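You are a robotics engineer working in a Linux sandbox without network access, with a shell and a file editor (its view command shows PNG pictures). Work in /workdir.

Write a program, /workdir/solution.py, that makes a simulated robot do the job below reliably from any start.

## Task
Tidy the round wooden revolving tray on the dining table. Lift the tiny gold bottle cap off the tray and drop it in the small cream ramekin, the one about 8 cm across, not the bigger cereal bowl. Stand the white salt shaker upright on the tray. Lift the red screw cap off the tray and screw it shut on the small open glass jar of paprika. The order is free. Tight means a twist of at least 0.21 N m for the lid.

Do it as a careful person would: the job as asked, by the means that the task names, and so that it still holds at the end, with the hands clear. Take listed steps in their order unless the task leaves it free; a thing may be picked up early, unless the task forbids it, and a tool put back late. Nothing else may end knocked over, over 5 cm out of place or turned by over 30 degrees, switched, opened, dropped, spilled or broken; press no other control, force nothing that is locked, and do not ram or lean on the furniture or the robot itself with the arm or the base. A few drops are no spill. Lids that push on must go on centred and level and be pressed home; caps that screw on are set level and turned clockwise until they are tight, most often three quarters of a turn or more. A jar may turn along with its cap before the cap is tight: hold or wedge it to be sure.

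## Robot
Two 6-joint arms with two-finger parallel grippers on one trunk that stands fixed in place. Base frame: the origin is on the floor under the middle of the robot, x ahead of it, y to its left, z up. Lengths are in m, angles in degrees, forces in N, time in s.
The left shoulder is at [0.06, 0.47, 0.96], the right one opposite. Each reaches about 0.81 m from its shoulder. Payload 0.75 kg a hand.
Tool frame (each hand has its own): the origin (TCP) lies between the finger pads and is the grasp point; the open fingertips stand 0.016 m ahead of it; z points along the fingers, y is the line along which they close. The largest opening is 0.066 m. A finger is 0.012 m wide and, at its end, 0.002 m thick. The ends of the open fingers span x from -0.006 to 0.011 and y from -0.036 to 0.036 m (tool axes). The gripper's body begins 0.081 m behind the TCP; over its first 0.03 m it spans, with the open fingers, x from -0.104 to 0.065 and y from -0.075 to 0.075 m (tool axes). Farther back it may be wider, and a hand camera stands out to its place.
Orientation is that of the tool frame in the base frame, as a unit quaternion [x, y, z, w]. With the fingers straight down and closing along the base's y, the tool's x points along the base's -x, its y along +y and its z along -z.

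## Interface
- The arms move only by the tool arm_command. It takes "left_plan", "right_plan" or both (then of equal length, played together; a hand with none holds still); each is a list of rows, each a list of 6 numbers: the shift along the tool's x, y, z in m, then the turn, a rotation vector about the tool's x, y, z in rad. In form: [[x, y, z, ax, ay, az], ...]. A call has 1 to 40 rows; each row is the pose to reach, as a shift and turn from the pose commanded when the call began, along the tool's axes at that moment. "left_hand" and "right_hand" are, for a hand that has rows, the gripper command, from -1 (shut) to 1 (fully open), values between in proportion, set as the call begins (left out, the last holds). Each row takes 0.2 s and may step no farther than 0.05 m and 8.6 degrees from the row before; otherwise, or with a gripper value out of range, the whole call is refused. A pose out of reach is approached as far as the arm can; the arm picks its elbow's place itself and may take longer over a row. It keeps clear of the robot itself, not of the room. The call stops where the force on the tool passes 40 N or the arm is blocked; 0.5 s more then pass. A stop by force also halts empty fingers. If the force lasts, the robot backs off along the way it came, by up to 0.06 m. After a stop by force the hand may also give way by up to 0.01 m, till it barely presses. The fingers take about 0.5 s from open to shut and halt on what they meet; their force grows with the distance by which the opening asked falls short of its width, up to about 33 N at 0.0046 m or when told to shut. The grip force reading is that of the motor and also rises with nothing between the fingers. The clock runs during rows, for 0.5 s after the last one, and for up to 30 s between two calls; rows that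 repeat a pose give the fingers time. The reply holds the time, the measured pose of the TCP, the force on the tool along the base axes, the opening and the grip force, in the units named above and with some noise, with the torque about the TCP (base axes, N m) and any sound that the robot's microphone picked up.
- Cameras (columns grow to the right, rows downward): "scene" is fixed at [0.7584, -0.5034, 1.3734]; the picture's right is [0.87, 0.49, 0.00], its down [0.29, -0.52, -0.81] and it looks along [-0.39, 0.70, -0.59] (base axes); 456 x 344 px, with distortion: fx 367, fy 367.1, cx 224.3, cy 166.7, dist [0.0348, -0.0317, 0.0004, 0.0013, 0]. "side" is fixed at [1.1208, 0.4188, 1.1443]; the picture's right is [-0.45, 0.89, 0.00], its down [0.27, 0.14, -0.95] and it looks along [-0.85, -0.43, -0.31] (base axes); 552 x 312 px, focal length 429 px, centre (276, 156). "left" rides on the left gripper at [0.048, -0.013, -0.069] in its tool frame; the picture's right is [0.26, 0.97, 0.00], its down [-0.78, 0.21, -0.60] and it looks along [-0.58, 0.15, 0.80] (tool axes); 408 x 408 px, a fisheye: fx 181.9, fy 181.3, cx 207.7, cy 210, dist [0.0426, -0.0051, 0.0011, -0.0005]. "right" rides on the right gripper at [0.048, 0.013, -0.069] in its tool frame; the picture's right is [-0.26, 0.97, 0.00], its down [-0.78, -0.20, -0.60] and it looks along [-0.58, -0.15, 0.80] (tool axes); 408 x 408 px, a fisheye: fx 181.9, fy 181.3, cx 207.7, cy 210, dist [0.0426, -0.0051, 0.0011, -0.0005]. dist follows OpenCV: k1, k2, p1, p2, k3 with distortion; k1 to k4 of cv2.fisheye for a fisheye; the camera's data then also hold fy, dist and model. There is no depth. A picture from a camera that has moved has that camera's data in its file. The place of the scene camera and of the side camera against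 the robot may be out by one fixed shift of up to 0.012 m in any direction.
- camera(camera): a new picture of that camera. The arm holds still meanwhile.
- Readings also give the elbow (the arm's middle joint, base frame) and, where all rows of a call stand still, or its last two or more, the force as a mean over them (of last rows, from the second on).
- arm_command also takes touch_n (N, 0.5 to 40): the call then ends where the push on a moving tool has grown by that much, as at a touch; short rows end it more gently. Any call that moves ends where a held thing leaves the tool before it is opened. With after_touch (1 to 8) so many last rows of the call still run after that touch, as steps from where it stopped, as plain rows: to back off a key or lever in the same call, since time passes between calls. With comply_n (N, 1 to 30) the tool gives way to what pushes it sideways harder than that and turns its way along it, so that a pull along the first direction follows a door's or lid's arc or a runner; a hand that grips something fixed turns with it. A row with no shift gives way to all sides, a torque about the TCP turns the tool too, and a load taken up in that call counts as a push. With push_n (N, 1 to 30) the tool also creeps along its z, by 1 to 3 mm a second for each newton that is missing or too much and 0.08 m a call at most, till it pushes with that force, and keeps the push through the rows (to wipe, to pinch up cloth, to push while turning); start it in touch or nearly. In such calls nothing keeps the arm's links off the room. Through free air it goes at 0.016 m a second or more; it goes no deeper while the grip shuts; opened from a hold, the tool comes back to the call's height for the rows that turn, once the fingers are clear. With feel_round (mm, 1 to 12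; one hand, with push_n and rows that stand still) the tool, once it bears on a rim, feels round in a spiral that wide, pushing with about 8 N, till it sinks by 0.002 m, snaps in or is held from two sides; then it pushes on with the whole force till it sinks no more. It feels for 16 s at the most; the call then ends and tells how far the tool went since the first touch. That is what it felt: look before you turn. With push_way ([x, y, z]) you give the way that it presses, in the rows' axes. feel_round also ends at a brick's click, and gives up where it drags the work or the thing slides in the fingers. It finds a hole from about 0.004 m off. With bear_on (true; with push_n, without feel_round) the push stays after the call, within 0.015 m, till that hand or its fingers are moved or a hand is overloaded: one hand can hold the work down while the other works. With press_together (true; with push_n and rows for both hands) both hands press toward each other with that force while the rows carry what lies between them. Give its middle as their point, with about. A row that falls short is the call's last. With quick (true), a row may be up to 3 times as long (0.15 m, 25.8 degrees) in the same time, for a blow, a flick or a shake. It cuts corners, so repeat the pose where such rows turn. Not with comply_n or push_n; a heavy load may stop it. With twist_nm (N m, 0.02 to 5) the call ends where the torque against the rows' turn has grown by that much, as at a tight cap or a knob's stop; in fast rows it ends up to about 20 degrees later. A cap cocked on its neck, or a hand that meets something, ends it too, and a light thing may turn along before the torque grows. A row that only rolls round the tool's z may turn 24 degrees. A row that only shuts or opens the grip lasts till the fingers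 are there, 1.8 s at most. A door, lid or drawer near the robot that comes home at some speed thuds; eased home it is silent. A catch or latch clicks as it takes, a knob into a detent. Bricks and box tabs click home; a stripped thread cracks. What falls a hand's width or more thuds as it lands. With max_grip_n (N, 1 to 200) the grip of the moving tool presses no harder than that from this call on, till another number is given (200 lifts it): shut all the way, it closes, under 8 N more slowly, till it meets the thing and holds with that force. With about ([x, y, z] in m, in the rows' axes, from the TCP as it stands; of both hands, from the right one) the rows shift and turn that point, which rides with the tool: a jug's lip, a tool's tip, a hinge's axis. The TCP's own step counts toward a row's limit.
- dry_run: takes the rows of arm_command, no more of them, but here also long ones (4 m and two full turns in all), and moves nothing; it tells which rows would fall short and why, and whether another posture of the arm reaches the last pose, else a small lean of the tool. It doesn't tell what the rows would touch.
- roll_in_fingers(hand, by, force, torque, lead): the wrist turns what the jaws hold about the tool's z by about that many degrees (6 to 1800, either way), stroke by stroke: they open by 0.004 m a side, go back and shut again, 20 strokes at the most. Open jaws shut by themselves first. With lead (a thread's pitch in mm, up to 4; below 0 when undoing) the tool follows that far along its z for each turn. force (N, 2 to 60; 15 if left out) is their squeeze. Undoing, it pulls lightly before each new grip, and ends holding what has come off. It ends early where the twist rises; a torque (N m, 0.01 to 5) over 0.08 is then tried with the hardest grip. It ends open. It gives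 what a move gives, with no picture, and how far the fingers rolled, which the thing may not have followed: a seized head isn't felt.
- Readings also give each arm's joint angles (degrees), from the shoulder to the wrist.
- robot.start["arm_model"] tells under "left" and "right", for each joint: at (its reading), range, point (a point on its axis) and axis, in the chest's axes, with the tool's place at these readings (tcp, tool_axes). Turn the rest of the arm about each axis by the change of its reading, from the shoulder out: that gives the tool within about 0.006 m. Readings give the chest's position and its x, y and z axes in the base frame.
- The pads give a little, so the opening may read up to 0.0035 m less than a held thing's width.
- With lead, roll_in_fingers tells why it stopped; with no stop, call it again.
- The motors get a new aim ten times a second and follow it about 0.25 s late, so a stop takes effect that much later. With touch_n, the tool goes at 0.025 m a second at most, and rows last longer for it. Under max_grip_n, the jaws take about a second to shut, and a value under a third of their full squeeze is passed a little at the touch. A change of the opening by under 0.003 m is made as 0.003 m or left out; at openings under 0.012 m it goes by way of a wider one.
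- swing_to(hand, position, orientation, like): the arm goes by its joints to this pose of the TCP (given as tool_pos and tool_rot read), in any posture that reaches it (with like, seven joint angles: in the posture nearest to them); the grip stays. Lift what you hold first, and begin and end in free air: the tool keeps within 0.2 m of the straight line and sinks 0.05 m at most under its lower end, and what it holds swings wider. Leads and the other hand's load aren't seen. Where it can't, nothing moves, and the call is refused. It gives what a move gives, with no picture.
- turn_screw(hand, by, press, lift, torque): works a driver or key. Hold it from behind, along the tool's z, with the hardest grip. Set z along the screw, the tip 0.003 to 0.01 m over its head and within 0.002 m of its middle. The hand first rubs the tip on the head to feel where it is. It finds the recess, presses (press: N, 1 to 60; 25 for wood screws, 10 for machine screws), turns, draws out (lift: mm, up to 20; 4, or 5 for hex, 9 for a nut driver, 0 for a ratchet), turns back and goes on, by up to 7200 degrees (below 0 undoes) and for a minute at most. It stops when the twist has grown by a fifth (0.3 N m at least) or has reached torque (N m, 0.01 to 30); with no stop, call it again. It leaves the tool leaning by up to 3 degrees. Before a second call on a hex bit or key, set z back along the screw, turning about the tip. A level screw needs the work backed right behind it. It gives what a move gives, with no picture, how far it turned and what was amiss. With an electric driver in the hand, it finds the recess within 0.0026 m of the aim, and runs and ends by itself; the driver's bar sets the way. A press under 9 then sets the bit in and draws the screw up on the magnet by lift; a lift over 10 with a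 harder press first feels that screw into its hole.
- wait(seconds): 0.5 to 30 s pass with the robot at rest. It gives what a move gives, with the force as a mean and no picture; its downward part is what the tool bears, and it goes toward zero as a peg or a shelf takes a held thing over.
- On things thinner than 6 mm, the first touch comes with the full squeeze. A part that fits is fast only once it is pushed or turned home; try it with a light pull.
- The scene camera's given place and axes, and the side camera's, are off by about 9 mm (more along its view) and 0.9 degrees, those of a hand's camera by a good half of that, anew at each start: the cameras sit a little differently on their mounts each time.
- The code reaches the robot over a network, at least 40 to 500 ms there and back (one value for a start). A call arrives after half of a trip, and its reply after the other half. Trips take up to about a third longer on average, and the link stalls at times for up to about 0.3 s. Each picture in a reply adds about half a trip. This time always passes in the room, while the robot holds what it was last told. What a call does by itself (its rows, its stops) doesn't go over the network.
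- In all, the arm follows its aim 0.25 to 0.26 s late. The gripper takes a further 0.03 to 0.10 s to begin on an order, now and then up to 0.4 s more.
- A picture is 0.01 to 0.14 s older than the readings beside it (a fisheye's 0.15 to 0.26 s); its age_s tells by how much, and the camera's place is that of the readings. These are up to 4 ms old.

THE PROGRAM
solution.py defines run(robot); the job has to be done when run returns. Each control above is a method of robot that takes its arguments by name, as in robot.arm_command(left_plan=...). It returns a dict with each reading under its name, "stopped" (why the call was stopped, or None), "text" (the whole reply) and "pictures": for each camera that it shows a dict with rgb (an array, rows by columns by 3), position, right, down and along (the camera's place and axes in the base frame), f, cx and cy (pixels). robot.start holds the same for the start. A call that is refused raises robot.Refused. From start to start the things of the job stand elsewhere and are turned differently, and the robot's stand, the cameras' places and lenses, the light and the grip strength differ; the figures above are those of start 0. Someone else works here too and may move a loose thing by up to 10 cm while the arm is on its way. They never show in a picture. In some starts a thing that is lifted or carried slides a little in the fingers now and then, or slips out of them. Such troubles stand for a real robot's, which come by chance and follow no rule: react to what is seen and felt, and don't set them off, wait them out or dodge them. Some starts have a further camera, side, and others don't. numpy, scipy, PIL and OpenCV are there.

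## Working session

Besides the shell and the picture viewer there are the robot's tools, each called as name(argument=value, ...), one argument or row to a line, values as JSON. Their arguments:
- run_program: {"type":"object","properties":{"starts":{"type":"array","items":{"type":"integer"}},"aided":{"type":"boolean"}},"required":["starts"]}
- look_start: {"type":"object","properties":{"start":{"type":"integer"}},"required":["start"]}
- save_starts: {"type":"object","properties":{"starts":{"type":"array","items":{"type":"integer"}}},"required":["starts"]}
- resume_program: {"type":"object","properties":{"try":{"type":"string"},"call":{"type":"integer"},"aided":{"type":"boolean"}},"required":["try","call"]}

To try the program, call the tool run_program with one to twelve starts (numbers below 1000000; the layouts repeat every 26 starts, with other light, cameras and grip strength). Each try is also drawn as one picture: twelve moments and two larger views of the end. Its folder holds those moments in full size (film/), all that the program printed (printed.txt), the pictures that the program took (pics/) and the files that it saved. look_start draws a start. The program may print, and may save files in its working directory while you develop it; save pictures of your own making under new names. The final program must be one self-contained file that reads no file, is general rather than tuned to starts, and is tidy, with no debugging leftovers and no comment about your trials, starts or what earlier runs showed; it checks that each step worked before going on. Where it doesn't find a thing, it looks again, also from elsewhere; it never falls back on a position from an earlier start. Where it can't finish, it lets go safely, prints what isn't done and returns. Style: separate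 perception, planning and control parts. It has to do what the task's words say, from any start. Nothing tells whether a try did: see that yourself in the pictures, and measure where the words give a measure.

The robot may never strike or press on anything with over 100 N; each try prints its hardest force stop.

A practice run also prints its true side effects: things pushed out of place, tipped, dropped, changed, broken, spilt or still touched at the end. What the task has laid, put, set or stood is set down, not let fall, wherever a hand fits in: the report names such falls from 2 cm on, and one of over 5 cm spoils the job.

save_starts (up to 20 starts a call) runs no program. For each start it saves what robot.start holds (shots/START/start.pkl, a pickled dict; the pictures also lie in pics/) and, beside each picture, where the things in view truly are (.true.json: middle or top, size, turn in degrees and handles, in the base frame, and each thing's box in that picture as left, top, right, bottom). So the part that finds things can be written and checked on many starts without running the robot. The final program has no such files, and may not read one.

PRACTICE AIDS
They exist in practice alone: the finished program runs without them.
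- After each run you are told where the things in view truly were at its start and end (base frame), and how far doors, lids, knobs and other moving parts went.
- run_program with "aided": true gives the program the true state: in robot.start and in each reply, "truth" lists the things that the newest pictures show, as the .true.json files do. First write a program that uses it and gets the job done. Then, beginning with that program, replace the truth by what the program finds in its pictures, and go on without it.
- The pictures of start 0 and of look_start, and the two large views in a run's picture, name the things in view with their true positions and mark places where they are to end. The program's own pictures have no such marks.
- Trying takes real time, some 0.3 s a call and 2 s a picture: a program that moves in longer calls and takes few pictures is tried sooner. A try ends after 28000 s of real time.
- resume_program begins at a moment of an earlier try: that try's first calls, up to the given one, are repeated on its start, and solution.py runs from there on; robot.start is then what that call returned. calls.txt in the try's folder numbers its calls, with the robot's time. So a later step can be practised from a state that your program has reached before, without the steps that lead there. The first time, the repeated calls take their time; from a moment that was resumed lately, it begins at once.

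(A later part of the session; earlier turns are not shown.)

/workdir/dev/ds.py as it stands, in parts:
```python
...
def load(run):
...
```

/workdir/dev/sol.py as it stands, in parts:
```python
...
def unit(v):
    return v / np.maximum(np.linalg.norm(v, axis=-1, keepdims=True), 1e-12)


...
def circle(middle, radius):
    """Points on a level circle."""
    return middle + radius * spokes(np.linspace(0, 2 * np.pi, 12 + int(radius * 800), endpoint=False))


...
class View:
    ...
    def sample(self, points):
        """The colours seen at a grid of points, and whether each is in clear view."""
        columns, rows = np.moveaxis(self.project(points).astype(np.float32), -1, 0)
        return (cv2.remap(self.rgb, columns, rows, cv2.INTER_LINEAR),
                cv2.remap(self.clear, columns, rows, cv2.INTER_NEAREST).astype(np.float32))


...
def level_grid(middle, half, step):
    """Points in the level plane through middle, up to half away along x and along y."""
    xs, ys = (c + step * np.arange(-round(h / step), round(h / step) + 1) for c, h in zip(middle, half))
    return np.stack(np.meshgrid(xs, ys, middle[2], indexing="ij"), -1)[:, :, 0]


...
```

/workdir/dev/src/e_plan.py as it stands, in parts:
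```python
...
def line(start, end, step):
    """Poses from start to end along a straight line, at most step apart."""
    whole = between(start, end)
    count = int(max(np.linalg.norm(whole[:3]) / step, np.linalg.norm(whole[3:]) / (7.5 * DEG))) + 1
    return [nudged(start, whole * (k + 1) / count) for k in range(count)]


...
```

```bash
cd /workdir/runs; cat > /workdir/dev/tr.sh <<'E'
#!/bin/bash
# tr.sh run first last : the trace between two calls
awk -v a=$2 -v b=$3 '{ if (match($0,/\[[0-9]+ [0-9.]+s\]/)) n=substr($0,RSTART+1,RLENGTH)+0; if (n>=a && n<=b) print }' /workdir/runs/$1/trace.txt | grep -v "> park\|cam {" | sed -E "s/^ +//; s/ +/ /g; s/\[ /[/g; s/'(left|right)_hand'/h/" | cut -c1-${4:-130}
E
chmod +x /workdir/dev/tr.sh; /workdir/dev/tr.sh 020_start7 32 143
```

```text
= best_place(red cap) -> ([412. 151. 27.] 0.787) err [-5. 2.]
= approach -> Choice(1 left t0 y-0)
[33 64.1s] arm4 l p[411.8 152.5 63.2] t-0 y-0 l0 F[2 -2 5] T-0.04 g66.0 
[34 65.4s] arm3 l p[412. 152.6 54.1] t-0 y-0 l0 F[-4 3 4] T-0.05 g66.0 
[35 66.6s] arm2 l p[412.3 152. 52.2] t0 y0 l0 F[3 -2 5] T-0.06 g66.0 
[36 67.8s] arm2 l p[411.4 152.1 48.7] t-0 y0 l0 F[-1 2 5] T-0.04 g66.0 
[37 69.0s] arm2 l p[412.2 151.7 46.1] t0 y0 l0 F[2 -1 5] T-0.05 g66.0 
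[38 70.2s] arm2 l p[411.5 152.1 41.7] t-0 y-0 l0 F[-2 1 4] T-0.02 g66.0 
[39 71.3s] arm2 l p[411.5 151.4 41.6] t0 y0 l0 F[-2 3 10] T0.04 g66.0 
> take_hold(left red cap 0.000)
[40 73.2s] arm2 {h: -1.0} l p[411.9 150.9 41.7] t0 y0 l-0 F[-7 5 7] T0.03 g38.0 
= pick -> Choice(1 left t0 y-0)
> aim_at_mouth(left)
> travel(left P[299.2 169.1 133.6])
[41 75.2s] arm5 l p[410. 152.5 89.3] t-0 y-0 l-0 F[-1 1 -8] T-0.01 g38.0 
[42 77.3s] arm7 l p[300.6 169.8 134. ] t0 y-2 l0 F[11 -12 -3] T-0.03 g38.0 
= best_place(jar) -> ([262. 197. 0.] 0.747) err [-4. 0.]
= jar_axis([262. 197. 0.]) -> [262.5 197.6 0. ]
= held_lid(P[300.8 169.9 118. ]) -> P[302.3 168.3 117.6]
= aim_at_mouth -> ([262.5 197.6 0. ] P[260.9 199. 117. ])
> travel(left P[260.9 199. 139. ])
[44 79.5s] arm4 l p[261.4 198.5 139.7] t1 y0 l0 F[9 -11 -2] T-0.04 g38.0 
[45 80.8s] arm3 l p[260.4 198.7 133.2] t0 y0 l0 F[0 -3 6] T-0.04 g38.0 
[46 82.2s] arm3 l p[260.5 199.5 128.4] t0 y0 l0 F[0 -2 6] T-0.02 g38.0 
[47 83.6s] arm3 l p[260.6 200. 122.2] t-0 y-0 l-0 F[-1 0 5] T-0.01 g38.0 
[48 84.8s] arm2 l p[261.2 199.2 119.7] t0 y-0 l0 F[1 -2 6] T-0.07 g38.0 
[49 86.0s] arm2 l p[261.4 198.9 116.2] t0 y-0 l0 F[1 -2 6] T-0.04 g38.0 
[50 87.2s] arm2 l p[260.8 199.5 113.1] t0 y-0 l0 F[0 0 5] T-0.07 g38.0 
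[51 88.3s] arm2 l p[261.4 198.9 111.1] t0 y-0 l0 F[2 -1 6] T-0.09 g38.0 
[52 89.5s] arm2 l p[261.1 199.7 107.7] t0 y-0 l0 F[1 -2 6] T-0.03 g38.0 
[53 90.7s] arm2 l p[260.7 200. 105.6] t0 y-0 l-0 F[0 0 10] T-0.04 g38.0 
[54 91.8s] arm2 l p[261.1 199.7 105.6] t0 y0 l0 F[0 1 20] T-0.08 g38.0 
> withdraw(left)
[55 94.0s] arm2 {h: 1.0} l p[260.9 199.9 105.7] t0 y0 l0 F[-2 2 0] T-0.04 g65.9 
[56 96.0s] arm6 l p[261.8 198.6 165.9] t0 y0 l0 F[1 0 -8] T0.01 g65.9 
> pick(capped jar)
> approach(capped jar)
> travel(left P[262.5 197.6 156. ])
[57 97.7s] arm3 l p[263.6 196.1 154.4] t0 y0 l-0 F[1 0 6] T-0.03 g65.9 
= best_place(capped jar) -> ([262.5 198.6 0. ] 0.763) err [-3.5 1.6]
> travel(left P[262.5 198.6 136. ])
[59 99.9s] arm3 l p[262.8 197.6 135.9] t0 y-0 l-0 F[0 -2 6] T-0.01 g65.9 
= best_place(capped jar) -> ([263.5 197.6 0. ] 0.757) err [-2.5 0.6]
= approach -> Choice(33 left t0 y-0)
[61 102.3s] arm5 l p[264.2 197.7 88.1] t0 y0 l0 F[0 -3 6] T-0.03 g65.9 
[62 103.7s] arm3 l p[264. 197.9 75.7] t0 y0 l0 F[2 -2 6] T-0.05 g65.9 
[63 105.0s] arm3 l p[263.7 198.2 67.2] t-0 y0 l0 F[2 -2 6] T-0.02 g65.9 
> take_hold(left capped jar 0.000)
[64 106.4s] arm2 {h: -1.0} l p[263.6 198.4 66.9] t-0 y-0 l0 F[-2 4 4] T0.04 g41.1 
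= pick -> Choice(33 left t0 y-0)
> hand_over(left)
> travel(left P[481.8 146.8 166. ])
[65 109.1s] arm4 l p[261.9 199. 105.2] t-1 y-0 l0 F[0 0 -11] T0.01 g41.1 
[66 112.3s] arm12 l p[481.7 147.6 160.1] t-0 y-50 l-1 F[-19 14 -6] T0.05 g41.1 
> travel(right P[430.9 73.3 116.1])
[67 117.8s] arm23 r p[430.2 74.2 123.8] t89 y-0 l0 F[-7 -12 8] T0.02 g66.0 
[68 119.1s] arm3 r p[428.9 72.9 111.3] t89 y-0 l0 F[-9 -10 9] T-0.10 g66.0 
[69 120.9s] arm5 r p[455.2 105.9 114.2] t90 y-0 l-0 F[-11 -15 8] T-0.04 g66.0 
[70 122.5s] arm4 r p[470.9 130.6 113.1] t90 y0 l-0 F[-12 -18 9] T-0.03 g66.0 
[71 123.9s] arm3 r p[478.1 141. 116.8] t90 y0 l-0 F[-14 -20 9] T0.04 g66.0 
[72 125.3s] arm3 r p[481.9 146.9 115.6] t90 y0 l-0 F[-13 -20 8] T0.06 g66.0 
[73 127.2s] arm2 {h: -1.0} r p[483.5 146.1 115.3] t90 y0 l0 F[-11 -17 6] T-0.09 g40.9 
[74 128.6s] arm2 {h: 1.0} l p[483.1 147.8 159.6] t0 y-51 l-1 F[-14 10 -2] T0.03 g66.0 
= hand_over -> P[483.1 147.8 159.6]
> screw(left [481.5 147. 92.7])
[75 130.5s] arm6 l p[482.4 147.4 230.2] t0 y-51 l-1 F[-21 15 -7] T-0.01 g66.0 
[76 136.9s] arm28 l p[482.6 145.1 232.1] t-0 y150 l0 F[-20 14 -8] T-0.04 g66.0 
[78 138.7s] arm3 l p[482.1 145.1 210.6] t-0 y150 l0 F[23 -16 3] T-0.03 g66.0 
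[79 140.1s] arm3 l p[480.8 145.6 203.5] t-0 y150 l0 F[23 -16 4] T-0.05 g66.0 
[80 141.5s] arm3 l p[482.7 144.4 199.9] t-1 y150 l-0 F[-9 6 0] T-0.04 g66.0 
[81 143.4s] arm2 {h: -1.0} l p[482.2 144.7 198. ] t-0 y150 l-0 F[-18 14 0] T0.03 g36.9 
[82 144.5s] arm1 l p[482.5 144.4 197.7] t-0 y150 l-0 F[-1 3 5] T-0.06 g36.9 
[83 145.7s] arm2 l p[482. 143.2 195.5] t-0 y135 l-0 F[6 -6 9] T0.09 g36.9 
[84 146.9s] arm2 l p[481.2 142.3 194.2] t-0 y119 l-0 F[-3 0 4] T0.03 g36.9 
[85 148.1s] arm2 l p[480.1 142.2 191.5] t-0 y103 l-0 F[-3 0 3] T0.07 g36.7 
[86 149.3s] arm2 l p[479.9 142.6 190.8] t-0 y87 l-0 F[12 -9 9] T0.10 g36.7 
[87 150.5s] arm2 l p[479.1 143.3 190.5] t-0 y71 l0 F[-19 13 0] T0.11 g36.7 
[88 151.8s] arm2 l p[480.2 143.3 190.4] t-0 y55 l0 F[7 -6 8] T0.08 g36.7 
[89 153.0s] arm2 l p[480.6 143.9 188.9] t-0 y39 l0 F[6 -6 4] T0.06 g36.7 
[90 154.2s] arm2 l p[480.7 145.1 188.6] t-0 y23 l0 F[10 -7 8] T0.09 g36.7 
[91 155.4s] arm2 l p[481.4 146.3 188.5] t-0 y7 l0 F[-13 10 0] T0.10 g36.7 
[92 156.6s] arm2 l p[482.1 147.1 188.5] t-0 y-9 l-0 F[-12 10 1] T0.08 g36.7 
[93 157.7s] arm2 l p[482.9 148. 188.5] t-0 y-25 l0 F[-14 12 0] T0.08 g36.7 
[94 159.0s] arm2 l p[483.5 148.5 188.1] t-1 y-42 l0 F[-4 4 0] T0.08 g36.7 
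[95 160.2s] arm2 l p[484.2 149.1 188.1] t-1 y-57 l-0 F[-2 3 2] T0.06 g36.7 
[96 161.4s] arm2 l p[484.6 149.5 188. ] t-0 y-73 l-0 F[4 -2 4] T0.07 g36.7 
[97 162.8s] arm2 l p[485.1 149.2 187.1] t-0 y-90 l-0 F[2 2 3] T0.05 g36.7 
[98 163.9s] arm2 l p[484.6 149.2 186.9] t-0 y-105 l-0 F[8 -5 6] T0.24 g36.7 
[99 164.9s] arm1 l p[484.6 149.2 186.8] t-0 y-109 l-0 F[-6 4 0] T0.35 g36.7 
[100 166.1s] arm1 l p[484.5 149.2 186.8] t-0 y-112 l-0 F[-7 6 0] T0.38 g36.7 
> take_back(left P[483.1 147.8 159.6])
[101 167.5s] arm3 l p[484.6 149.1 186.5] t-0 y-112 l-0 F[-4 2 2] T0.09 g36.7 
[102 168.9s] arm2 {h: 1.0} l p[484.2 149.2 186. ] t-0 y-112 l-0 F[-3 0 1] T0.02 g65.7 
[103 171.7s] arm10 l p[484.1 147.1 202.7] t0 y-51 l-1 F[-14 10 -6] T-0.03 g65.7 
[104 173.2s] arm4 l p[483.5 148.2 177.3] t0 y-50 l-1 F[21 -14 2] T-0.05 g65.7 
[105 174.6s] arm3 l p[484. 148.3 170.2] t0 y-51 l-1 F[4 -2 5] T-0.04 g65.7 
[106 176.0s] arm3 l p[481.5 148.9 158. ] t0 y-51 l-1 F[0 1 4] T-0.03 g65.7 
[107 177.4s] arm2 {h: -1.0} l p[480.3 147.6 157.6] t0 y-51 l-1 F[-12 8 0] T0.01 g41.5 
> withdraw(right)
[108 178.8s] arm2 {h: 1.0} r p[481.3 146.2 101.3] t89 y-0 l-0 F[3 2 -3] T0.06 g66.0 
[109 180.8s] arm6 r p[446.9 97. 91.7] t88 y-0 l-0 F[14 18 -12] T-0.00 g66.0 
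> travel(right P[310. -470. 330.])
[110 182.4s] arm4 r p[445.2 96.5 115.8] t87 y-0 l-0 F[12 14 -13] T0.06 g66.0 
[111 187.8s] arm23 r p[306.6 -469.1 335.3] t2 y0 l0 F[3 1 -8] T0.02 g66.0 
> set_down(left [263.5 197.6 0. ])
> travel(left P[263.5 197.6 96.9])
[112 191.0s] arm12 l p[265.6 199.3 118.2] t0 y-0 l0 F[10 -10 0] T-0.00 g41.5 
[113 192.6s] arm4 l p[263.5 199.5 98.3] t-0 y-0 l0 F[2 -1 4] T-0.03 g41.5 
[114 194.0s] arm3 l p[264. 198.1 85.9] t-0 y0 l0 F[1 -1 11] T-0.06 g41.5 
[115 195.4s] arm3 l p[267.2 194.7 86. ] t1 y-0 l0 F[2 -2 22] T0.14 g41.4 
[116 196.6s] arm2 l p[266.1 196.6 85.5] t1 y-0 l0 F[2 3 17] T-0.01 g41.4 
[117 197.7s] arm2 l p[266.1 196.6 85.4] t1 y-0 l0 F[2 2 24] T-0.00 g41.3 
> withdraw(left)
[118 200.0s] arm2 {h: 1.0} l p[266.5 197.4 85.3] t0 y-0 l0 F[1 -1 1] T0.04 g66.0 
[119 202.0s] arm6 l p[264.7 198.6 141.7] t0 y-1 l0 F[0 0 -11] T-0.04 g66.0 
> confirm(capped jar left [263.5 197.6 0. ] 0.030)
= best_place(capped jar) -> ([266.5 199.6 0. ] 0.723) err [-3.5 0.6]
= confirm -> True
> drop_cap()
> pick(bottle cap)
> approach(bottle cap)
> travel(left P[558.8 161.7 132.4])
[121 205.9s] arm11 l p[555.6 161.7 119.9] t5 y-0 l-0 F[-24 14 -2] T-0.03 g66.0 
= best_place(bottle cap) -> ([562. 162. 27.] 0.776) err [-7. 3.]
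> travel(left P[557.9 164.5 75.7])
[123 208.2s] arm4 l p[558. 164.8 70.4] t5 y-0 l-0 F[3 -3 5] T-0.02 g66.0 
= best_place(bottle cap) -> ([563. 162. 27.] 0.795) err [-6. 3.]
= approach -> Choice(6 left t6 y-0)
[125 210.1s] arm3 l p[561.6 163.4 59.7] t6 y-0 l-0 F[-20 13 3] T-0.03 g66.0 
[126 211.5s] arm3 l p[562.5 161.9 55.5] t6 y-0 l0 F[4 -2 6] T-0.02 g66.0 
[127 212.8s] arm2 l p[559.9 162.4 49.1] t5 y0 l-0 F[-20 10 1] T-0.07 g66.0 
[128 214.0s] arm2 l p[560. 162.1 47.6] t5 y0 l-0 F[-5 3 4] T-0.11 g66.0 
[129 215.2s] arm2 l p[560.6 162.1 45.8] t6 y0 l-0 F[-4 2 4] T-0.02 g66.0 
[130 216.3s] arm2 l p[561. 162.1 43.5] t6 y0 l-0 F[5 -3 6] T0.00 g66.0 
[131 217.5s] arm2 l p[561.5 161.6 43.4] t6 y0 l-0 F[2 -2 8] T-0.06 g65.8 
> take_hold(left bottle cap 0.105)
[132 218.9s] arm2 {h: -1.0} l p[564.6 164. 43.6] t6 y0 l-0 F[1 2 7] T-0.08 g26.2 
= pick -> Choice(6 left t6 y-0)
> travel(left P[290. 398. 117.])
[133 220.7s] arm4 l p[563.5 163.4 61.4] t6 y1 l-1 F[-1 0 -9] T-0.03 g26.2 
[134 225.1s] arm18 l p[291.3 396.8 122.6] t2 y-0 l-0 F[11 -5 -6] T0.08 g26.2 
= best_place(ramekin) -> ([289. 400. 0.] 0.653) err [-3. 2.]
[136 227.5s] arm5 l p[287.7 400. 67.6] t0 y-0 l-0 F[1 -2 7] T0.03 g26.2 
[137 228.9s] arm3 l p[288.7 399.7 55.9] t-0 y0 l-0 F[2 -1 7] T-0.07 g26.2 
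[138 231.1s] arm2 {h: 0.18} l p[288. 400. 55.9] t-0 y0 l-0 F[-3 1 -2] T0.11 g39.2 
[139 232.8s] arm4 l p[290.1 399.4 89.9] t1 y-0 l-0 F[0 1 -11] T0.01 g39.2 
> withdraw(left)
[140 234.2s] arm2 {h: 1.0} l p[290.9 399.4 90.7] t1 y-1 l0 F[3 1 -8] T0.09 g66.0 
[141 236.0s] arm5 l p[288.8 399.6 151.4] t1 y-1 l-0 F[1 1 -10] T0.01 g66.0 
= gold_share([289. 400. 0.]) -> 0.106
> turn_tray_back()
> stand_shaker()
> pick(salt shaker)
> approach(salt shaker)
> travel(left P[310. 470. 330.])
[143 238.7s] arm7 l p[310.6 469.3 327.2] t-0 y0 l-0 F[-8 -1 -9] T0.07 g66.0 
> travel(right P[594.6 -142.3 129.5])
```

```bash
cd /workdir/runs; /workdir/dev/tr.sh 020_start7 143 153; echo; /workdir/dev/tr.sh 020_start3 53 87 170;  echo; /workdir/dev/tr.sh 020_start3 155 168 170
```

```text
[143 238.7s] arm7 l p[310.6 469.3 327.2] t-0 y0 l-0 F[-8 -1 -9] T0.07 g66.0 
> travel(right P[594.6 -142.3 129.5])
[144 242.7s] arm16 r p[595.2 -142.4 123.9] t38 y0 l-0 F[-15 -10 3] T0.02 g66.0 
= best_place(salt shaker) -> ([651. -110. 0.] 0.296) err [8. 3.]
> search(salt shaker right)
> look_round(salt shaker right)
> travel(right P[536.8 -177.7 200. ])
[146 245.8s] arm8 r p[536.6 -176.3 198. ] t0 y-0 l0 F[-27 -16 -6] T-0.07 g66.0 
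= best_place(salt shaker) -> ([646. -113. 0.] 0.675) err [3. 0.]
= look_round -> True
> travel(right P[596.6 -143.1 129.5])
[148 248.8s] arm8 r p[598.7 -145.3 128.1] t39 y1 l-0 F[3 2 6] T0.09 g66.0 
= best_place(salt shaker) -> ([651. -110. 0.] 0.409) err [8. 3.]
> search(salt shaker right)
> look_round(salt shaker right)
> travel(right P[537.6 -179.1 200. ])
[150 251.9s] arm8 r p[539. -177.2 200.7] t1 y0 l-0 F[-20 -14 -5] T-0.01 g66.0 
= best_place(salt shaker) -> ([645. -113. 0.] 0.674) err [2. 0.]
= look_round -> True
> travel(right P[595.6 -143.2 129.5])
[152 254.8s] arm7 r p[592.4 -145.5 124.4] t38 y-0 l0 F[6 3 4] T-0.07 g66.0 
= best_place(salt shaker) -> ([587. -137. 0.] 0.252) err [-56. -24.]
TROUBLE in approach(salt shaker): the salt shaker is not found twice in one place
> let_go()
> stand_shaker()
> pick(salt shaker)
> approach(salt shaker)
> travel(right P[595.6 -143.2 129.5])

[53 82.5s] arm6 r p[339.3 -51. 156.6] t-0 y30 l-0 F[0 2 5] T-0.10 g65.9 
= best_place(capped jar) -> ([341.2 -50.8 0. ] 0.819) err [0.2 1.2]
> travel(right P[341.2 -50.8 136. ])
[55 84.3s] arm3 r p[342.3 -50.9 137.4] t0 y30 l-0 F[2 4 7] T0.01 g65.9 
= best_place(capped jar) -> ([341.2 -49.8 0. ] 0.824) err [0.2 2.2]
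= approach -> Choice(30 right t0 y30)
[57 86.2s] arm5 r p[342.3 -49.9 85. ] t0 y30 l-0 F[2 4 6] T0.01 g65.9 
[58 87.3s] arm3 r p[342.1 -50.2 74.5] t-0 y30 l0 F[4 4 6] T0.04 g65.9 
[59 88.6s] arm3 r p[342. -49.4 67.3] t-0 y30 l-0 F[3 4 5] T-0.01 g65.9 
> take_hold(right capped jar 0.000)
[60 89.8s] arm2 {h: -1.0} r p[341.7 -49.2 67. ] t0 y30 l-0 F[6 7 9] T0.01 g41.7 
= pick -> Choice(30 right t0 y30)
> hand_over(right)
> travel(right P[398.6 -114.9 136. ])
[61 92.3s] arm5 r p[340.1 -47.8 123.8] t-0 y30 l0 F[1 0 -11] T-0.01 g41.7 
[62 94.1s] arm6 r p[396.8 -115.5 137.7] t0 y30 l-0 F[17 17 -2] T0.09 g41.7 
> travel(left P[351.7 -37.6 93.7])
[63 97.4s] arm21 l p[420.7 220. 196. ] t50 y-2 l-2 F[2 3 3] T-0.01 g66.0 [('left hand out of reach, approached as far as the arm can', "row 12 (row 12: the arm can't take
TROUBLE in travel(left P[351.7 -37.6 93.7]): a move was stopped (left hand out of reach, approached as far as the arm can)
> let_go()
> set_down(right [341.2 -49.8 0. ])
> travel(right P[341.2 -49.8 97. ])
[64 99.2s] arm6 r p[341.8 -50.5 124.3] t0 y20 l-0 F[-12 -20 -2] T-0.00 g41.1 
[65 100.6s] arm4 r p[342.3 -48.2 95.6] t-0 y20 l-0 F[3 3 5] T0.02 g41.1 
[66 101.8s] arm3 r p[341.4 -49.2 87.4] t-0 y20 l-0 F[2 4 4] T0.02 g41.1 
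[67 103.0s] arm3 r p[341.8 -50.4 79.7] t-0 y20 l-0 F[2 5 4] T0.07 g41.1 
[68 104.0s] arm2 r p[341.2 -51. 76.7] t-0 y20 l-0 F[3 4 5] T0.09 g41.1 
[69 105.0s] arm2 r p[341.2 -51.3 72.4] t-0 y20 l-0 F[0 2 5] T0.09 g41.1 
[70 106.0s] arm2 r p[341.5 -50.8 70.2] t-0 y20 l-0 F[3 4 5] T0.08 g41.1 
[71 107.0s] arm2 r p[341.1 -51.4 67. ] t-0 y20 l0 F[1 1 7] T0.04 g41.1 
[72 108.0s] arm2 r p[341.1 -51.5 67. ] t-0 y20 l0 F[3 3 12] T0.09 g41.1 
> withdraw(right)
[73 109.2s] arm2 {h: 1.0} r p[340.9 -51.4 64.6] t-0 y20 l0 F[1 -1 5] T0.12 g66.0 
[74 111.0s] arm6 r p[340.8 -50.4 126.6] t0 y20 l0 F[-1 -3 -10] T0.02 g66.0 
> close_jar()
> pick(capped jar)
> approach(capped jar)
> travel(left P[310. 470. 330.])
[75 114.9s] arm11 l p[308.1 472.5 324.6] t-0 y-0 l0 F[2 -1 -9] T-0.09 g66.0 
> travel(right P[341.2 -49.8 156. ])
[76 116.0s] arm3 r p[341. -48.6 139.2] t1 y20 l0 F[-1 -1 -10] T0.06 g66.0 
[77 117.2s] arm3 r p[339.6 -49.4 156.5] t0 y20 l-0 F[-1 -1 -10] T-0.11 g66.0 
= best_place(capped jar) -> ([342.2 -51.8 0. ] 0.829) err [0.2 2.2]
> travel(right P[342.2 -51.8 136. ])
[79 119.3s] arm4 r p[342. -52.6 134.4] t-0 y30 l0 F[-9 -10 0] T-0.06 g66.0 
= best_place(capped jar) -> ([340.2 -53.8 0. ] 0.827) err [-1.8 0.2]
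= approach -> Choice(30 right t0 y30)
[81 121.2s] arm5 r p[340.6 -54.1 88. ] t-0 y30 l-0 F[2 3 6] T0.05 g66.0 
[82 122.3s] arm3 r p[340.1 -54.8 73.8] t0 y30 l-0 F[3 4 6] T0.05 g66.0 
[83 123.5s] arm3 r p[340.4 -53.1 66.8] t0 y30 l0 F[-4 -5 5] T0.07 g66.0 
> take_hold(right capped jar 0.000)
[84 125.2s] arm2 {h: -1.0} r p[340.2 -53.3 65.4] t0 y30 l0 F[-1 -3 7] T0.08 g41.6 
= pick -> Choice(30 right t0 y30)
> hand_over(right)
> travel(right P[398.1 -96.9 136. ])
[85 128.6s] arm5 r p[340. -52.3 125.9] t0 y29 l0 F[6 8 3] T0.03 g0.0 STOP stopped in row 5 (right hand): the held thing left the tool; the commanded pose is now the 
TROUBLE in travel(right P[398.1 -96.9 136. ]): a move was stopped (stopped in row 5 (right hand): the held thing left the tool; the commanded pose is now the measured one
> let_go()
> withdraw(right)
[86 129.9s] arm2 {h: 1.0} r p[340. -52.2 125.8] t0 y29 l0 F[6 8 2] T-0.03 g65.9 [('heard', 'thud, thud, thud')]
[87 131.7s] arm6 r p[338.1 -51. 188.7] t1 y29 l0 F[-1 -1 -10] T0.03 g65.9 
> close_jar()
> pick(capped jar)
> approach(capped jar)
> travel(right P[340. -52.3 156. ])

[155 219.2s] arm3 r p[313.5 -494.2 111.6] t-0 y-0 l1 F[2 -2 8] T-0.03 g65.7 
= best_place(salt shaker) -> ([316. -496. 0.] 0.825) err [7. -1.]
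= approach -> Choice(0 right t0 y-0)
[157 220.9s] arm4 r p[316.4 -493.2 80.4] t-0 y-1 l1 F[3 -2 7] T-0.03 g65.7 
[158 222.1s] arm3 r p[316.9 -493.1 67.6] t-0 y-1 l1 F[2 1 8] T-0.10 g65.7 
[159 223.3s] arm3 r p[316.6 -494. 59.6] t0 y-0 l1 F[3 0 8] T-0.05 g65.7 
> take_hold(right salt shaker 0.000)
[160 224.5s] arm2 {h: -1.0} r p[316.5 -494. 59.3] t0 y-0 l1 F[5 0 11] T0.18 g30.6 
= pick -> Choice(0 right t0 y-0)
> set_down(right [456. -220. 27.])
> travel(right P[456. -220. 116.3])
[161 226.8s] arm5 r p[316.2 -495.1 118.8] t0 y-1 l1 F[-6 0 -1] T-0.03 g0.0 STOP stopped in row 5 (right hand): the held thing left the tool; the commanded pose is now the
TROUBLE in travel(right P[456. -220. 116.3]): a move was stopped (stopped in row 5 (right hand): the held thing left the tool; the commanded pose is now the measured one)
> let_go()
> withdraw(right)
[162 228.6s] arm2 {h: 1.0} r p[316.4 -495.2 118.9] t0 y-1 l1 F[-2 -1 -1] T-0.04 g65.9 
[163 230.4s] arm6 r p[316.5 -499.2 179.7] t0 y-0 l-1 F[0 -2 -11] T-0.04 g65.9 
> stand_shaker()
> pick(salt shaker)
> approach(salt shaker)
> travel(right P[316.2 -495.1 150. ])
[164 231.7s] arm3 r p[317. -496.1 151.2] t0 y1 l-1 F[0 -1 8] T0.02 g65.9 
= best_place(salt shaker) -> ([316.2 -496.1 0. ] 0.772) err [7.2 -0.1]
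> travel(right P[316.2 -496.1 114. ])
[166 233.4s] arm3 r p[316. -498.2 112.9] t-0 y1 l-0 F[-1 2 5] T0.06 g65.9 
= best_place(salt shaker) -> ([315.2 -496.1 0. ] 0.835) err [6.2 -0.1]
= approach -> Choice(0 right t0 y0)
[168 235.0s] arm4 r p[315.4 -497.2 80.1] t0 y0 l-0 F[2 -2 8] T0.09 g65.9 
```

```bash
cd /workdir/runs; ls -d 0*; grep -l "push_n" 0*/calls.txt; for r in $(grep -l "push_n" 0*/calls.txt | cut -d/ -f1); do echo == $r; wc -l $r/printed.txt; done
```

```text
003_start9
004_start9
005_start1
005_start28
005_start7
006_start22
007_start6
007_start7
008_start8
009_start8
010_start8
011_start8
012_start8
013_start8
014_start8
015_start8
016_start8
017_start8
018_start52
018_start53
018_start54
018_start57
018_start62
018_start65
018_start69
018_start7
018_start71
018_start74
019_start3
019_start7
020_start3
020_start7
```

```bash
cd /workdir/runs; for r in 009 010 011 012 013 014 015 016 017; do echo == $r $(wc -l < ${r}_start8/printed.txt); done; tail -n 25 012_start8/printed.txt | cut -c1-170; tail -n 30 014_start8/printed.txt | cut -c1-170
```

```text
== 009 39
== 010 34
== 011 87
== 012 48
== 013 42
== 014 80
== 015 42
== 016 42
== 017 38
          lid [0.261, 0.17, 0.859] y30 t1 spice jar [0.256, 0.173, 0.8] y153 t1 ["stopped in row 2 (left hand): the force on the tool changed by as much as was asked; the
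=== offset [0, 3]
 37 over 94.0 tcp [256.28 180.57 123.84] ax [ 0.23 -0.36] q6 0 F [-1.8, 1.9, 4.6] T [0.19, 0.04, 0.0] gap 0.0379 32.8 
          lid [0.256, 0.178, 0.866] y31 t2 spice jar [0.256, 0.174, 0.8] y153 t0 []
 38 down 95.3 tcp [257.04 179.29 117.14] ax [ 0.33 -0.42] q6 0 F [0.9, -1.8, 9.1] T [0.19, 0.16, -0.01] gap 0.0379 33.2 
          lid [0.257, 0.176, 0.86] y31 t2 spice jar [0.256, 0.174, 0.8] y153 t0 []
   [call 39] stopped in row 2 (left hand): the force on the tool changed by as much as was asked; the commanded pose now lies on the row's line, as far along as the tool 
 39 down 96.6 tcp [257.55 177.59 117.02] ax [ 0.62 -0.84] q6 0 F [-0.2, 0.8, 0.0] T [-0.3, -0.04, 0.0] gap 0.0379 33.2 
          lid [0.257, 0.174, 0.859] y30 t1 spice jar [0.256, 0.173, 0.8] y153 t1 ["stopped in row 2 (left hand): the force on the tool changed by as much as was asked; th
=== offset [-4, 0]
 48 over 104.2 tcp [251.84 178.75 123.16] ax [0.2  0.05] q6 1 F [-5.1, 7.1, 1.8] T [-0.18, -0.21, -0.04] gap 0.0379 33.2 
          lid [0.251, 0.176, 0.866] y30 t2 spice jar [0.256, 0.174, 0.8] y153 t0 []
 49 down 105.5 tcp [252.9  176.86 117.45] ax [ 0.29 -0.27] q6 1 F [1.0, -1.2, 8.3] T [0.26, 0.04, -0.04] gap 0.0379 32.7 
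          lid [0.253, 0.174, 0.86] y30 t2 spice jar [0.256, 0.174, 0.8] y153 t0 []
   [call 50] stopped in row 2 (left hand): the force on the tool changed by as much as was asked; the commanded pose now lies on the row's line, as far along as the tool 
 50 down 106.8 tcp [254.8  174.97 117.22] ax [ 0.84 -0.95] q6 1 F [1.0, -1.1, 0.7] T [-0.09, -0.22, 0.01] gap 0.0379 32.9 
          lid [0.255, 0.172, 0.859] y31 t1 spice jar [0.257, 0.173, 0.8] y153 t2 ["stopped in row 2 (left hand): the force on the tool changed by as much as was asked; th
=== offset [0, -5]
 58 over 113.6 tcp [254.77 173.88 121.14] ax [-0.25  0.42] q6 1 F [-2.1, 2.8, 0.1] T [-0.29, -0.13, 0.0] gap 0.0379 33.3 
          lid [0.255, 0.171, 0.863] y30 t3 spice jar [0.256, 0.174, 0.8] y153 t0 []
 59 down 114.8 tcp [256.54 171.59 117.22] ax [-0.01 -0.11] q6 1 F [0.3, -0.8, 6.6] T [0.21, 0.24, 0.07] gap 0.0379 32.8 
          lid [0.256, 0.169, 0.86] y30 t2 spice jar [0.256, 0.174, 0.8] y153 t0 []
   [call 60] stopped in row 2 (left hand): the force on the tool changed by as much as was asked; the commanded pose now lies on the row's line, as far along as the tool 
 60 down 116.2 tcp [258.04 170.5  116.91] ax [ 0.44 -0.47] q6 1 F [0.0, -1.2, 1.3] T [0.02, -0.18, -0.04] gap 0.0379 33.2 
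          lid [0.258, 0.167, 0.859] y30 t2 spice jar [0.257, 0.173, 0.8] y153 t1 ["stopped in row 2 (left hand): the force on the tool changed by as much as was asked; th
        bias [ 0.12 -1.57 -0.62 -0.06  0.12 -0.13] band [0.12 1.16 0.39 0.13 0.19 0.19]
t 103.1 want [ 2.   -0.35 -0.21] err [ 0.54 -1.25  3.79] dq [-0.1   0.76 -1.43 -0.02  0.77 -0.02] e [-0.05  0.14  0.46 -0.04 -0.24  0.02] 
        bias [ 0.1  -1.51 -0.4  -0.06  0.01 -0.13] band [0.13 1.18 0.34 0.13 0.15 0.19]
t 104.5 want [-0.54  1.25 -3.79] err [0.02 0.05 1.7 ] dq [-0.05  0.14  0.46 -0.04 -0.24  0.02] e [ 0.01  0.2  -0.05 -0.02 -0.04 -0.03] 
        bias [ 0.11 -1.43 -0.42 -0.07 -0.01 -0.13] band [0.13 1.2  0.33 0.14 0.16 0.19]
t 106.0 want [-0.02  1.95 -1.7 ] err [-0.62  0.17 -3.37] dq [-0.14 -0.27  0.84 -0.02 -0.48 -0.19] e [-0.08 -0.49  0.29  0.15 -0.25 -0.28] 
        bias [ 0.08 -1.63 -0.3  -0.07 -0.1  -0.26] band [0.14 1.32 0.37 0.14 0.2  0.27]
t 107.5 want [ 0.62 -0.17  3.37] err [-0.52  0.07 -2.28] dq [-0.08 -0.49  0.29  0.15 -0.25 -0.28] e [-0.04  0.   -0.45  0.05  0.39  0.28] 
        bias [ 0.07 -1.63 -0.47 -0.05  0.03 -0.16] band [0.14 1.32 0.32 0.15 0.15 0.22]
t 108.9 want [-1.48 -0.07  0.28] err [-1.13  0.16 -1.07] dq [ 0.08 -0.46  0.83  0.05 -0.42  0.4 ] e [-0.1   0.05 -0.3   0.12  0.06 -0.15] 
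        bias [ 0.03 -1.62 -0.59 -0.    0.05 -0.22] band [0.12 1.32 0.3  0.17 0.15 0.19]
t 110.4 want [ 1.13 -0.16  1.07] err [0.48 0.26 1.22] dq [-0.1   0.05 -0.3   0.12  0.06 -0.15] e [ 0.03 -0.08  0.39  0.05 -0.36 -0.01] 
        bias [ 0.04 -1.65 -0.42  0.01 -0.09 -0.22] band [0.11 1.3  0.2  0.17 0.06 0.19]
t 111.8 want [-0.48 -1.26 -1.22] err [ 0.09 -0.54  0.41] dq [ 0.11  0.14 -0.04  0.05 -0.15  0.07] e [-0.04  0.12 -0.15  0.02  0.24  0.03] 
        bias [ 0.02 -1.61 -0.47  0.02 -0.01 -0.21] band [0.1  1.32 0.23 0.18 0.02 0.19]
t 113.2 want [-1.09  0.54 -0.41] err [-0.52  0.85 -0.67] dq [ 0.02 -0.15  0.36  0.02 -0.01  0.09] e [-0.01  0.06 -0.25  0.12 -0.01  0.05] 
        bias [ 0.02 -1.58 -0.57  0.02 -0.01 -0.19] band [0.1  1.3  0.18 0.18 0.02 0.2 ]
t 114.7 want [ 0.52 -0.85 -3.33] err [ 1.17 -0.53  1.3 ] dq [-0.01  0.24  0.18  0.12 -0.61  0.05] e [ 0.05  0.06  0.14 -0.04  0.16 -0.33] 
        bias [ 0.02 -1.56 -0.52  0.    0.06 -0.3 ] band [ 0.1   1.31  0.2   0.17 -0.01  0.16]
t 116.1 want [-1.17  0.53 -5.3 ] err [ 0.56 -0.02  1.22] dq [ 0.05  0.25  0.55 -0.04 -0.44 -0.33] e [ 0.   -0.02  0.27  0.09 -0.19  0.08] 
        bias [ 0.02 -1.57 -0.42  0.04 -0.02 -0.27] band [0.1  1.31 0.23 0.15 0.01 0.15]
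t 117.7 want [-0.56  0.02 28.78] err [ 0.39  0.08 -0.39] dq [ 0.   -1.11 -3.38  0.09  4.56  0.08] e [ 0.05 -0.11  0.14 -0.05 -0.04  0.09] 
        bias [ 0.02 -1.62 -0.32  0.02 -0.05 -0.24] band [0.1  1.33 0.21 0.14 0.01 0.16]
t 119.3 want [-0.39 -0.08  0.39] err [ 0.8  -0.12  2.61] dq [ 0.05 -0.11  0.14 -0.05 -0.04  0.09] e [ 0.05 -0.08  0.65 -0.01 -0.47  0.08] 
        bias [ 0.04 -1.65 -0.02  0.02 -0.05 -0.21] band [0.11 1.34 0.34 0.14 0.01 0.17]
t 120.8 want [ -0.8    0.12 -12.61] err [-1.56  0.51 -1.27] dq [ 0.05  0.2   2.03 -0.01 -2.13  0.08] e [-0.08 -0.01 -0.23  0.04 -0.17  0.09] 
        bias [ 0.02 -1.65 -0.15  0.02 -0.15 -0.19] band [0.1  1.34 0.32 0.14 0.04 0.18]
t 122.2 want [ 1.56 -0.51 -8.73] err [-0.6  -0.06  1.12] dq [-0.08  0.36  0.99  0.04 -1.75  0.09] e [-0.02  0.18 -0.13 -0.06 -0.05 -0.05] 
        bias [ 0.01 -1.59 -0.22 -0.01 -0.19 -0.2 ] band [0.11 1.37 0.31 0.13 0.04 0.18]
creep [0.6 0.  0.8]
```

```bash
cd /workdir/runs; grep -h "^ *[0-9]* \|lid \[" 015_start8/printed.txt | tail -n 30 | cut -c1-135 ; echo; grep -h "^ *[0-9]* \|lid \[" 016_start8/printed.txt | tail -n 22 | cut -c1-135; grep -h "push_n" 01[567]_start8/calls.txt | cut -c1-160 | head -12
```

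```text
  0 start 60.5 tcp [256.94 177.35 124.93] ax [-0.03  0.03] q6 0 F [-2.5, 3.4, 3.5] T [-0.2, -0.26, 0.0] gap 0.0379 33.0 
          lid [0.257, 0.174, 0.867] y31 t0 spice jar [0.256, 0.174, 0.8] y153 t0 ['taken']

  0 start 60.5 tcp [256.94 177.35 124.93] ax [-0.03  0.03] q6 0 F [-2.5, 3.4, 3.5] T [-0.2, -0.26, 0.0] gap 0.0379 33.0 
          lid [0.257, 0.174, 0.867] y31 t0 spice jar [0.256, 0.174, 0.8] y153 t0 ['taken']
```

```bash
cd /workdir/runs; grep -c "" 009_start8/printed.txt 010_start8/printed.txt 011_start8/printed.txt; cut -c1-125 010_start8/printed.txt | grep -v "^call\|bias" | tail -n 32; sed -n 1,400p 011_start8/printed.txt | cut -c1-125 | tail -n 44
```

```text
009_start8/printed.txt:39
010_start8/printed.txt:34
011_start8/printed.txt:87
  1 back 62.8 tcp [256.24 177.58 124.15] ax [-0.14  0.34] q6 160 F [-2.9, 4.6, 1.6] T [-0.27, -0.12, 0.04] gap 0.0379 33.3 
          lid [0.256, 0.176, 0.866] y-170 t1 spice jar [0.256, 0.174, 0.8] y153 t0 []
  2 down 63.6 tcp [256.55 176.81 110.46] ax [0.06 0.03] q6 161 F [1.8, -1.2, 6.0] T [0.19, 0.23, 0.01] gap 0.0379 33.0 
          lid [0.256, 0.175, 0.853] y-169 t0 spice jar [0.256, 0.174, 0.8] y153 t0 []
  3 push 65.2 tcp [256.31 176.92 105.36] ax [ 0.14 -0.05] q6 161 F [1.8, -1.9, 18.1] T [0.45, 0.39, -0.02] gap 0.0379 33.2 
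          lid [0.256, 0.175, 0.848] y-169 t0 spice jar [0.256, 0.175, 0.8] y153 t0 []
  4 turn 66.7 tcp [256.7  175.62 104.84] ax [ 0.01 -0.48] q6 97 F [-2.4, 1.5, 16.3] T [0.49, 0.39, 0.02] gap 0.0379 33.5 
          lid [0.257, 0.173, 0.847] y128 t0 spice jar [0.257, 0.173, 0.8] y136 t0 []
  5 turn 68.1 tcp [256.5  175.42 104.25] ax [ 0.04 -0.41] q6 33 F [1.3, -1.7, 13.6] T [0.45, 0.43, 0.16] gap 0.038 33.2 
          lid [0.256, 0.173, 0.846] y64 t0 spice jar [0.257, 0.173, 0.8] y133 t0 []
  6 turn 69.5 tcp [256.6  175.12 103.44] ax [ 0.24 -0.53] q6 -30 F [0.6, -3.2, 18.1] T [0.46, 0.69, 0.1] gap 0.0379 33.5 
          lid [0.256, 0.172, 0.846] y0 t0 spice jar [0.256, 0.172, 0.8] y131 t0 []
  7 turn 71.2 tcp [256.5  174.92 102.94] ax [ 0.13 -0.52] q6 -95 F [-1.6, 1.5, 15.9] T [0.25, 0.45, 0.13] gap 0.0379 33.5 
          lid [0.255, 0.172, 0.845] y-65 t1 spice jar [0.256, 0.172, 0.8] y127 t1 []
  8 turn 72.7 tcp [257.89 175.73 102.25] ax [ 0.38 -0.43] q6 -159 F [1.3, -2.5, 13.6] T [0.14, 0.19, 0.15] gap 0.0379 32.8 
          lid [0.257, 0.173, 0.845] y-129 t0 spice jar [0.257, 0.173, 0.8] y84 t0 []
 10 open 74.7 tcp [257.39 175.43 102.35] ax [ 0.35 -0.55] q6 -159 F [0.5, -3.2, 0.0] T [0.17, 0.01, 0.0] gap 0.0559 0.0 
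          lid [0.257, 0.173, 0.845] y-129 t0 spice jar [0.257, 0.173, 0.8] y84 t0 []
 11 back 78.6 tcp [255.66 177.74  97.38] ax [-0.14  0.16] q6 160 F [-2.2, 2.6, 2.6] T [-0.27, -0.17, 0.01] gap 0.0559 0.1 
          lid [0.257, 0.173, 0.845] y-129 t0 spice jar [0.257, 0.173, 0.8] y84 t0 []
 12 shut 80.0 tcp [255.76 177.84  97.29] ax [-0.07  0.25] q6 161 F [3.5, -1.3, 6.8] T [0.19, 0.31, 0.02] gap 0.0373 33.2 
          lid [0.256, 0.173, 0.845] y-129 t1 spice jar [0.256, 0.173, 0.8] y84 t1 []
 13 turn 81.4 tcp [259.84 169.43  95.88] ax [ 1.01 -2.09] q6 129 F [-1.4, 0.5, 30.1] T [0.48, 0.51, 0.14] gap 0.0374 33.1 
          lid [0.259, 0.164, 0.845] y-159 t0 spice jar [0.259, 0.164, 0.8] y53 t0 []
   [call 14] stopped in row 4 (left hand): the force on the tool passed its limit at 40 N (the readings are from after the st
 14 turn 83.1 tcp [260.65 167.33  95.26] ax [ 1.51 -2.61] q6 100 F [2.0, -2.4, 1.6] T [0.25, 0.03, -0.1] gap 0.0374 32.9 
          lid [0.259, 0.163, 0.845] y172 t0 spice jar [0.259, 0.163, 0.8] y31 t0 ['stops so far: 1, the hardest at 40 N', 'st
 17 open 85.0 tcp [260.24 167.13  95.26] ax [ 1.31 -2.69] q6 100 F [0.7, -2.4, 1.3] T [0.22, 0.08, -0.09] gap 0.0564 0.1 
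          lid [0.259, 0.163, 0.845] y172 t0 spice jar [0.259, 0.163, 0.8] y32 t0 ['stops so far: 1, the hardest at 40 N']
 18 up 85.8 tcp [257.6  173.77 123.87] ax [ 0.54 -1.63] q6 100 F [0.2, -0.9, -8.5] T [-0.21, -0.1, -0.05] gap 0.0564 0.1 
          lid [0.259, 0.163, 0.845] y172 t0 spice jar [0.259, 0.163, 0.8] y32 t0 ['stops so far: 1, the hardest at 40 N']
{'name': 'lid', 'centre': [0.259, 0.163, 0.845], 'size': [0.039, 0.039, 0.018], 'yaw': 172.0, 'tilt': 0, 'foot_top_z': [0.836
          R [3.2, 7.5, -0.1] [-0.03, -0.13, -0.63]
 35 turn 109.5 tcp [445.67  95.19 166.74] ax [-0.57 -0.07] q6 8 F [2.2, -6.8, -4.3] T [-0.19, 0.04, 0.6] gap 0.0379 32.7 
          lid [0.445, 0.091, 0.91] y50 t1 spice jar [0.444, 0.091, 0.865] y-77 t1 []
          R [-1.4, 1.9, -0.3] [0.26, -0.27, -0.56]
 36 turn 110.3 tcp [444.58  94.38 166.93] ax [-0.65 -0.15] q6 3 F [5.0, -9.0, -2.1] T [-0.11, 0.35, 0.53] gap 0.038 32.5 
          lid [0.443, 0.09, 0.91] y45 t1 spice jar [0.443, 0.089, 0.865] y-82 t1 []
          R [-0.5, 1.5, 0.5] [0.28, -0.23, -0.53]
 37 turn 111.1 tcp [444.08  93.48 166.93] ax [-0.73 -0.24] q6 -1 F [3.6, -10.7, -2.6] T [0.06, 0.29, 0.9] gap 0.038 33.0 
          lid [0.443, 0.089, 0.91] y41 t1 spice jar [0.442, 0.088, 0.865] y-86 t1 []
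          R [-0.1, 1.8, 0.2] [0.2, -0.36, -0.81]
 38 turn 111.9 tcp [444.38  93.68 167.03] ax [-0.67 -0.26] q6 -6 F [4.9, -11.0, -2.5] T [-0.12, 0.28, 0.83] gap 0.0381 33.0 
          lid [0.443, 0.09, 0.91] y41 t1 spice jar [0.443, 0.088, 0.866] y-86 t2 []
          R [0.5, 1.7, -0.2] [0.16, -0.31, -0.69]
 39 turn 112.8 tcp [444.08  93.38 167.12] ax [-0.68 -0.38] q6 -12 F [2.1, -7.7, -3.8] T [-0.15, 0.24, 0.65] gap 0.0378 32.5 
          lid [0.443, 0.089, 0.91] y38 t2 spice jar [0.442, 0.088, 0.866] y-89 t2 []
          R [-0.3, 1.5, -0.8] [0.12, -0.17, -0.59]
 40 turn 113.6 tcp [444.48  93.68 167.23] ax [-0.57 -0.31] q6 -17 F [3.6, -10.4, -2.6] T [0.05, 0.19, 0.69] gap 0.0374 31.5 
          lid [0.444, 0.088, 0.91] y37 t2 spice jar [0.443, 0.087, 0.866] y-90 t2 []
          R [4.3, 6.2, -0.2] [-0.17, -0.03, -0.63]
 41 turn 114.4 tcp [443.59  92.88 167.12] ax [-0.75 -0.47] q6 -22 F [3.9, -9.8, -2.6] T [0.02, 0.26, 0.6] gap 0.0373 31.1 
          lid [0.443, 0.087, 0.91] y32 t2 spice jar [0.442, 0.086, 0.866] y-95 t2 []
          R [3.9, 7.2, -0.1] [-0.12, -0.02, -0.57]
 42 turn 115.3 tcp [442.4   91.67 167.21] ax [-0.94 -0.62] q6 -28 F [2.5, -10.1, -3.6] T [-0.07, 0.27, 0.38] gap 0.0373 30.9 
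          lid [0.441, 0.086, 0.91] y27 t3 spice jar [0.44, 0.084, 0.866] y-101 t3 []
          R [3.7, 7.1, 0.2] [-0.01, 0.03, -0.46]
 43 turn 116.6 tcp [441.81  90.96 167.61] ax [-0.84 -0.57] q6 -32 F [2.7, -10.8, -2.2] T [-0.25, 0.48, 0.61] gap 0.0373 30.6 
          lid [0.441, 0.085, 0.911] y22 t3 spice jar [0.439, 0.083, 0.866] y-105 t3 []
          R [3.8, 8.5, -1.6] [-0.09, -0.01, -0.62]
 44 turn 117.4 tcp [442.4   91.67 167.52] ax [-0.73 -0.52] q6 -36 F [6.6, -13.3, -1.0] T [-0.06, 0.5, 0.84] gap 0.0374 30.8 
          lid [0.441, 0.085, 0.911] y22 t3 spice jar [0.44, 0.083, 0.866] y-105 t3 []
          R [3.6, 7.2, -1.3] [-0.16, -0.14, -0.67]
 45 turn 118.2 tcp [443.69  92.97 167.51] ax [-0.7  -0.57] q6 -41 F [3.1, -11.1, -3.1] T [-0.13, 0.17, 0.9] gap 0.0374 31.1 
          lid [0.443, 0.085, 0.911] y21 t3 spice jar [0.441, 0.082, 0.866] y-106 t3 []
          R [3.7, 7.1, -1.3] [-0.19, -0.13, -0.72]
 46 turn 119.1 tcp [445.28  94.49 167.33] ax [-0.45 -0.21] q6 -47 F [3.4, -8.6, -1.9] T [-0.27, 0.23, 0.57] gap 0.0367 28.5 
          lid [0.443, 0.084, 0.911] y21 t3 spice jar [0.442, 0.082, 0.866] y-106 t3 []
          R [3.4, 7.5, -2.0] [-0.12, 0.03, -0.56]
 47 turn 119.9 tcp [446.17  95.69 167.64] ax [-0.25 -0.12] q6 -52 F [5.9, -9.8, -2.3] T [-0.16, 0.34, 0.56] gap 0.036 26.8 
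          lid [0.444, 0.084, 0.911] y21 t3 spice jar [0.442, 0.082, 0.867] y-106 t3 []
          R [3.1, 5.8, -1.6] [-0.06, -0.04, -0.57]
 48 turn 120.8 tcp [447.25  96.9  167.64] ax [-0.29 -0.11] q6 -58 F [5.8, -8.0, -3.3] T [-0.16, 0.16, 0.34] gap 0.0357 25.4 
          lid [0.444, 0.084, 0.911] y21 t3 spice jar [0.443, 0.081, 0.867] y-106 t3 []
          R [3.5, 5.2, -1.3] [0.01, -0.03, -0.32]
{'name': 'lid', 'centre': [0.444, 0.084, 0.911], 'size': [0.039, 0.039, 0.018], 'yaw': 21.0, 'tilt': 3, 'foot_top_z': [0.9, 0
```

```bash
cd /workdir/dev; cat > ortho.py <<'E'
from ds import *
import sys
out=[]
for run in sys.argv[2:]:
    D=load(run); g=level_grid(np.array([0.42,0.1,0.0]),(0.3,0.42),0.002); ims=[];ws=[]
    for v in D['survey']:
        rgb,c=v.sample(g); d=v.eye-g; w=c*(unit(d)[...,2]>0.55)*(rgb.max(-1)>70)
        ims.append(np.where(w[...,None]>0,rgb,np.nan))
    import warnings; warnings.simplefilter('ignore')
    im=np.nan_to_num(np.nanmedian(np.array(ims,np.float32),0)).astype(np.uint8)[::-1,::-1,::-1].copy()
    px=lambda p:(int((0.52-p[1])/0.002),int((0.72-p[0])/0.002))
    cv2.line(im,px((0.185,-1)),px((0.185,1)),(255,0,0),1)
    for r in (0.70,0.76): cv2.circle(im,px((0.06,-0.47)),int(r/0.002),(0,255,0),1)
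    t=D['truth']['spice jar']['centre']; cv2.circle(im,px(t),11,(0,0,255),1)
    cv2.putText(im,'L%d'%(int(run.split('start')[1])%26),(5,20),0,0.7,(255,255,255),2); out.append(im)
while len(out)%3: out.append(out[0]*0)
cv2.imwrite(sys.argv[1],np.vstack([np.hstack(out[i:i+3]) for i in range(0,len(out),3)]))
E
python3 ortho.py /tmp/o.png 018_start62 018_start74 018_start54 018_start57 018_start69 018_start7
```

```text
(no output)
```

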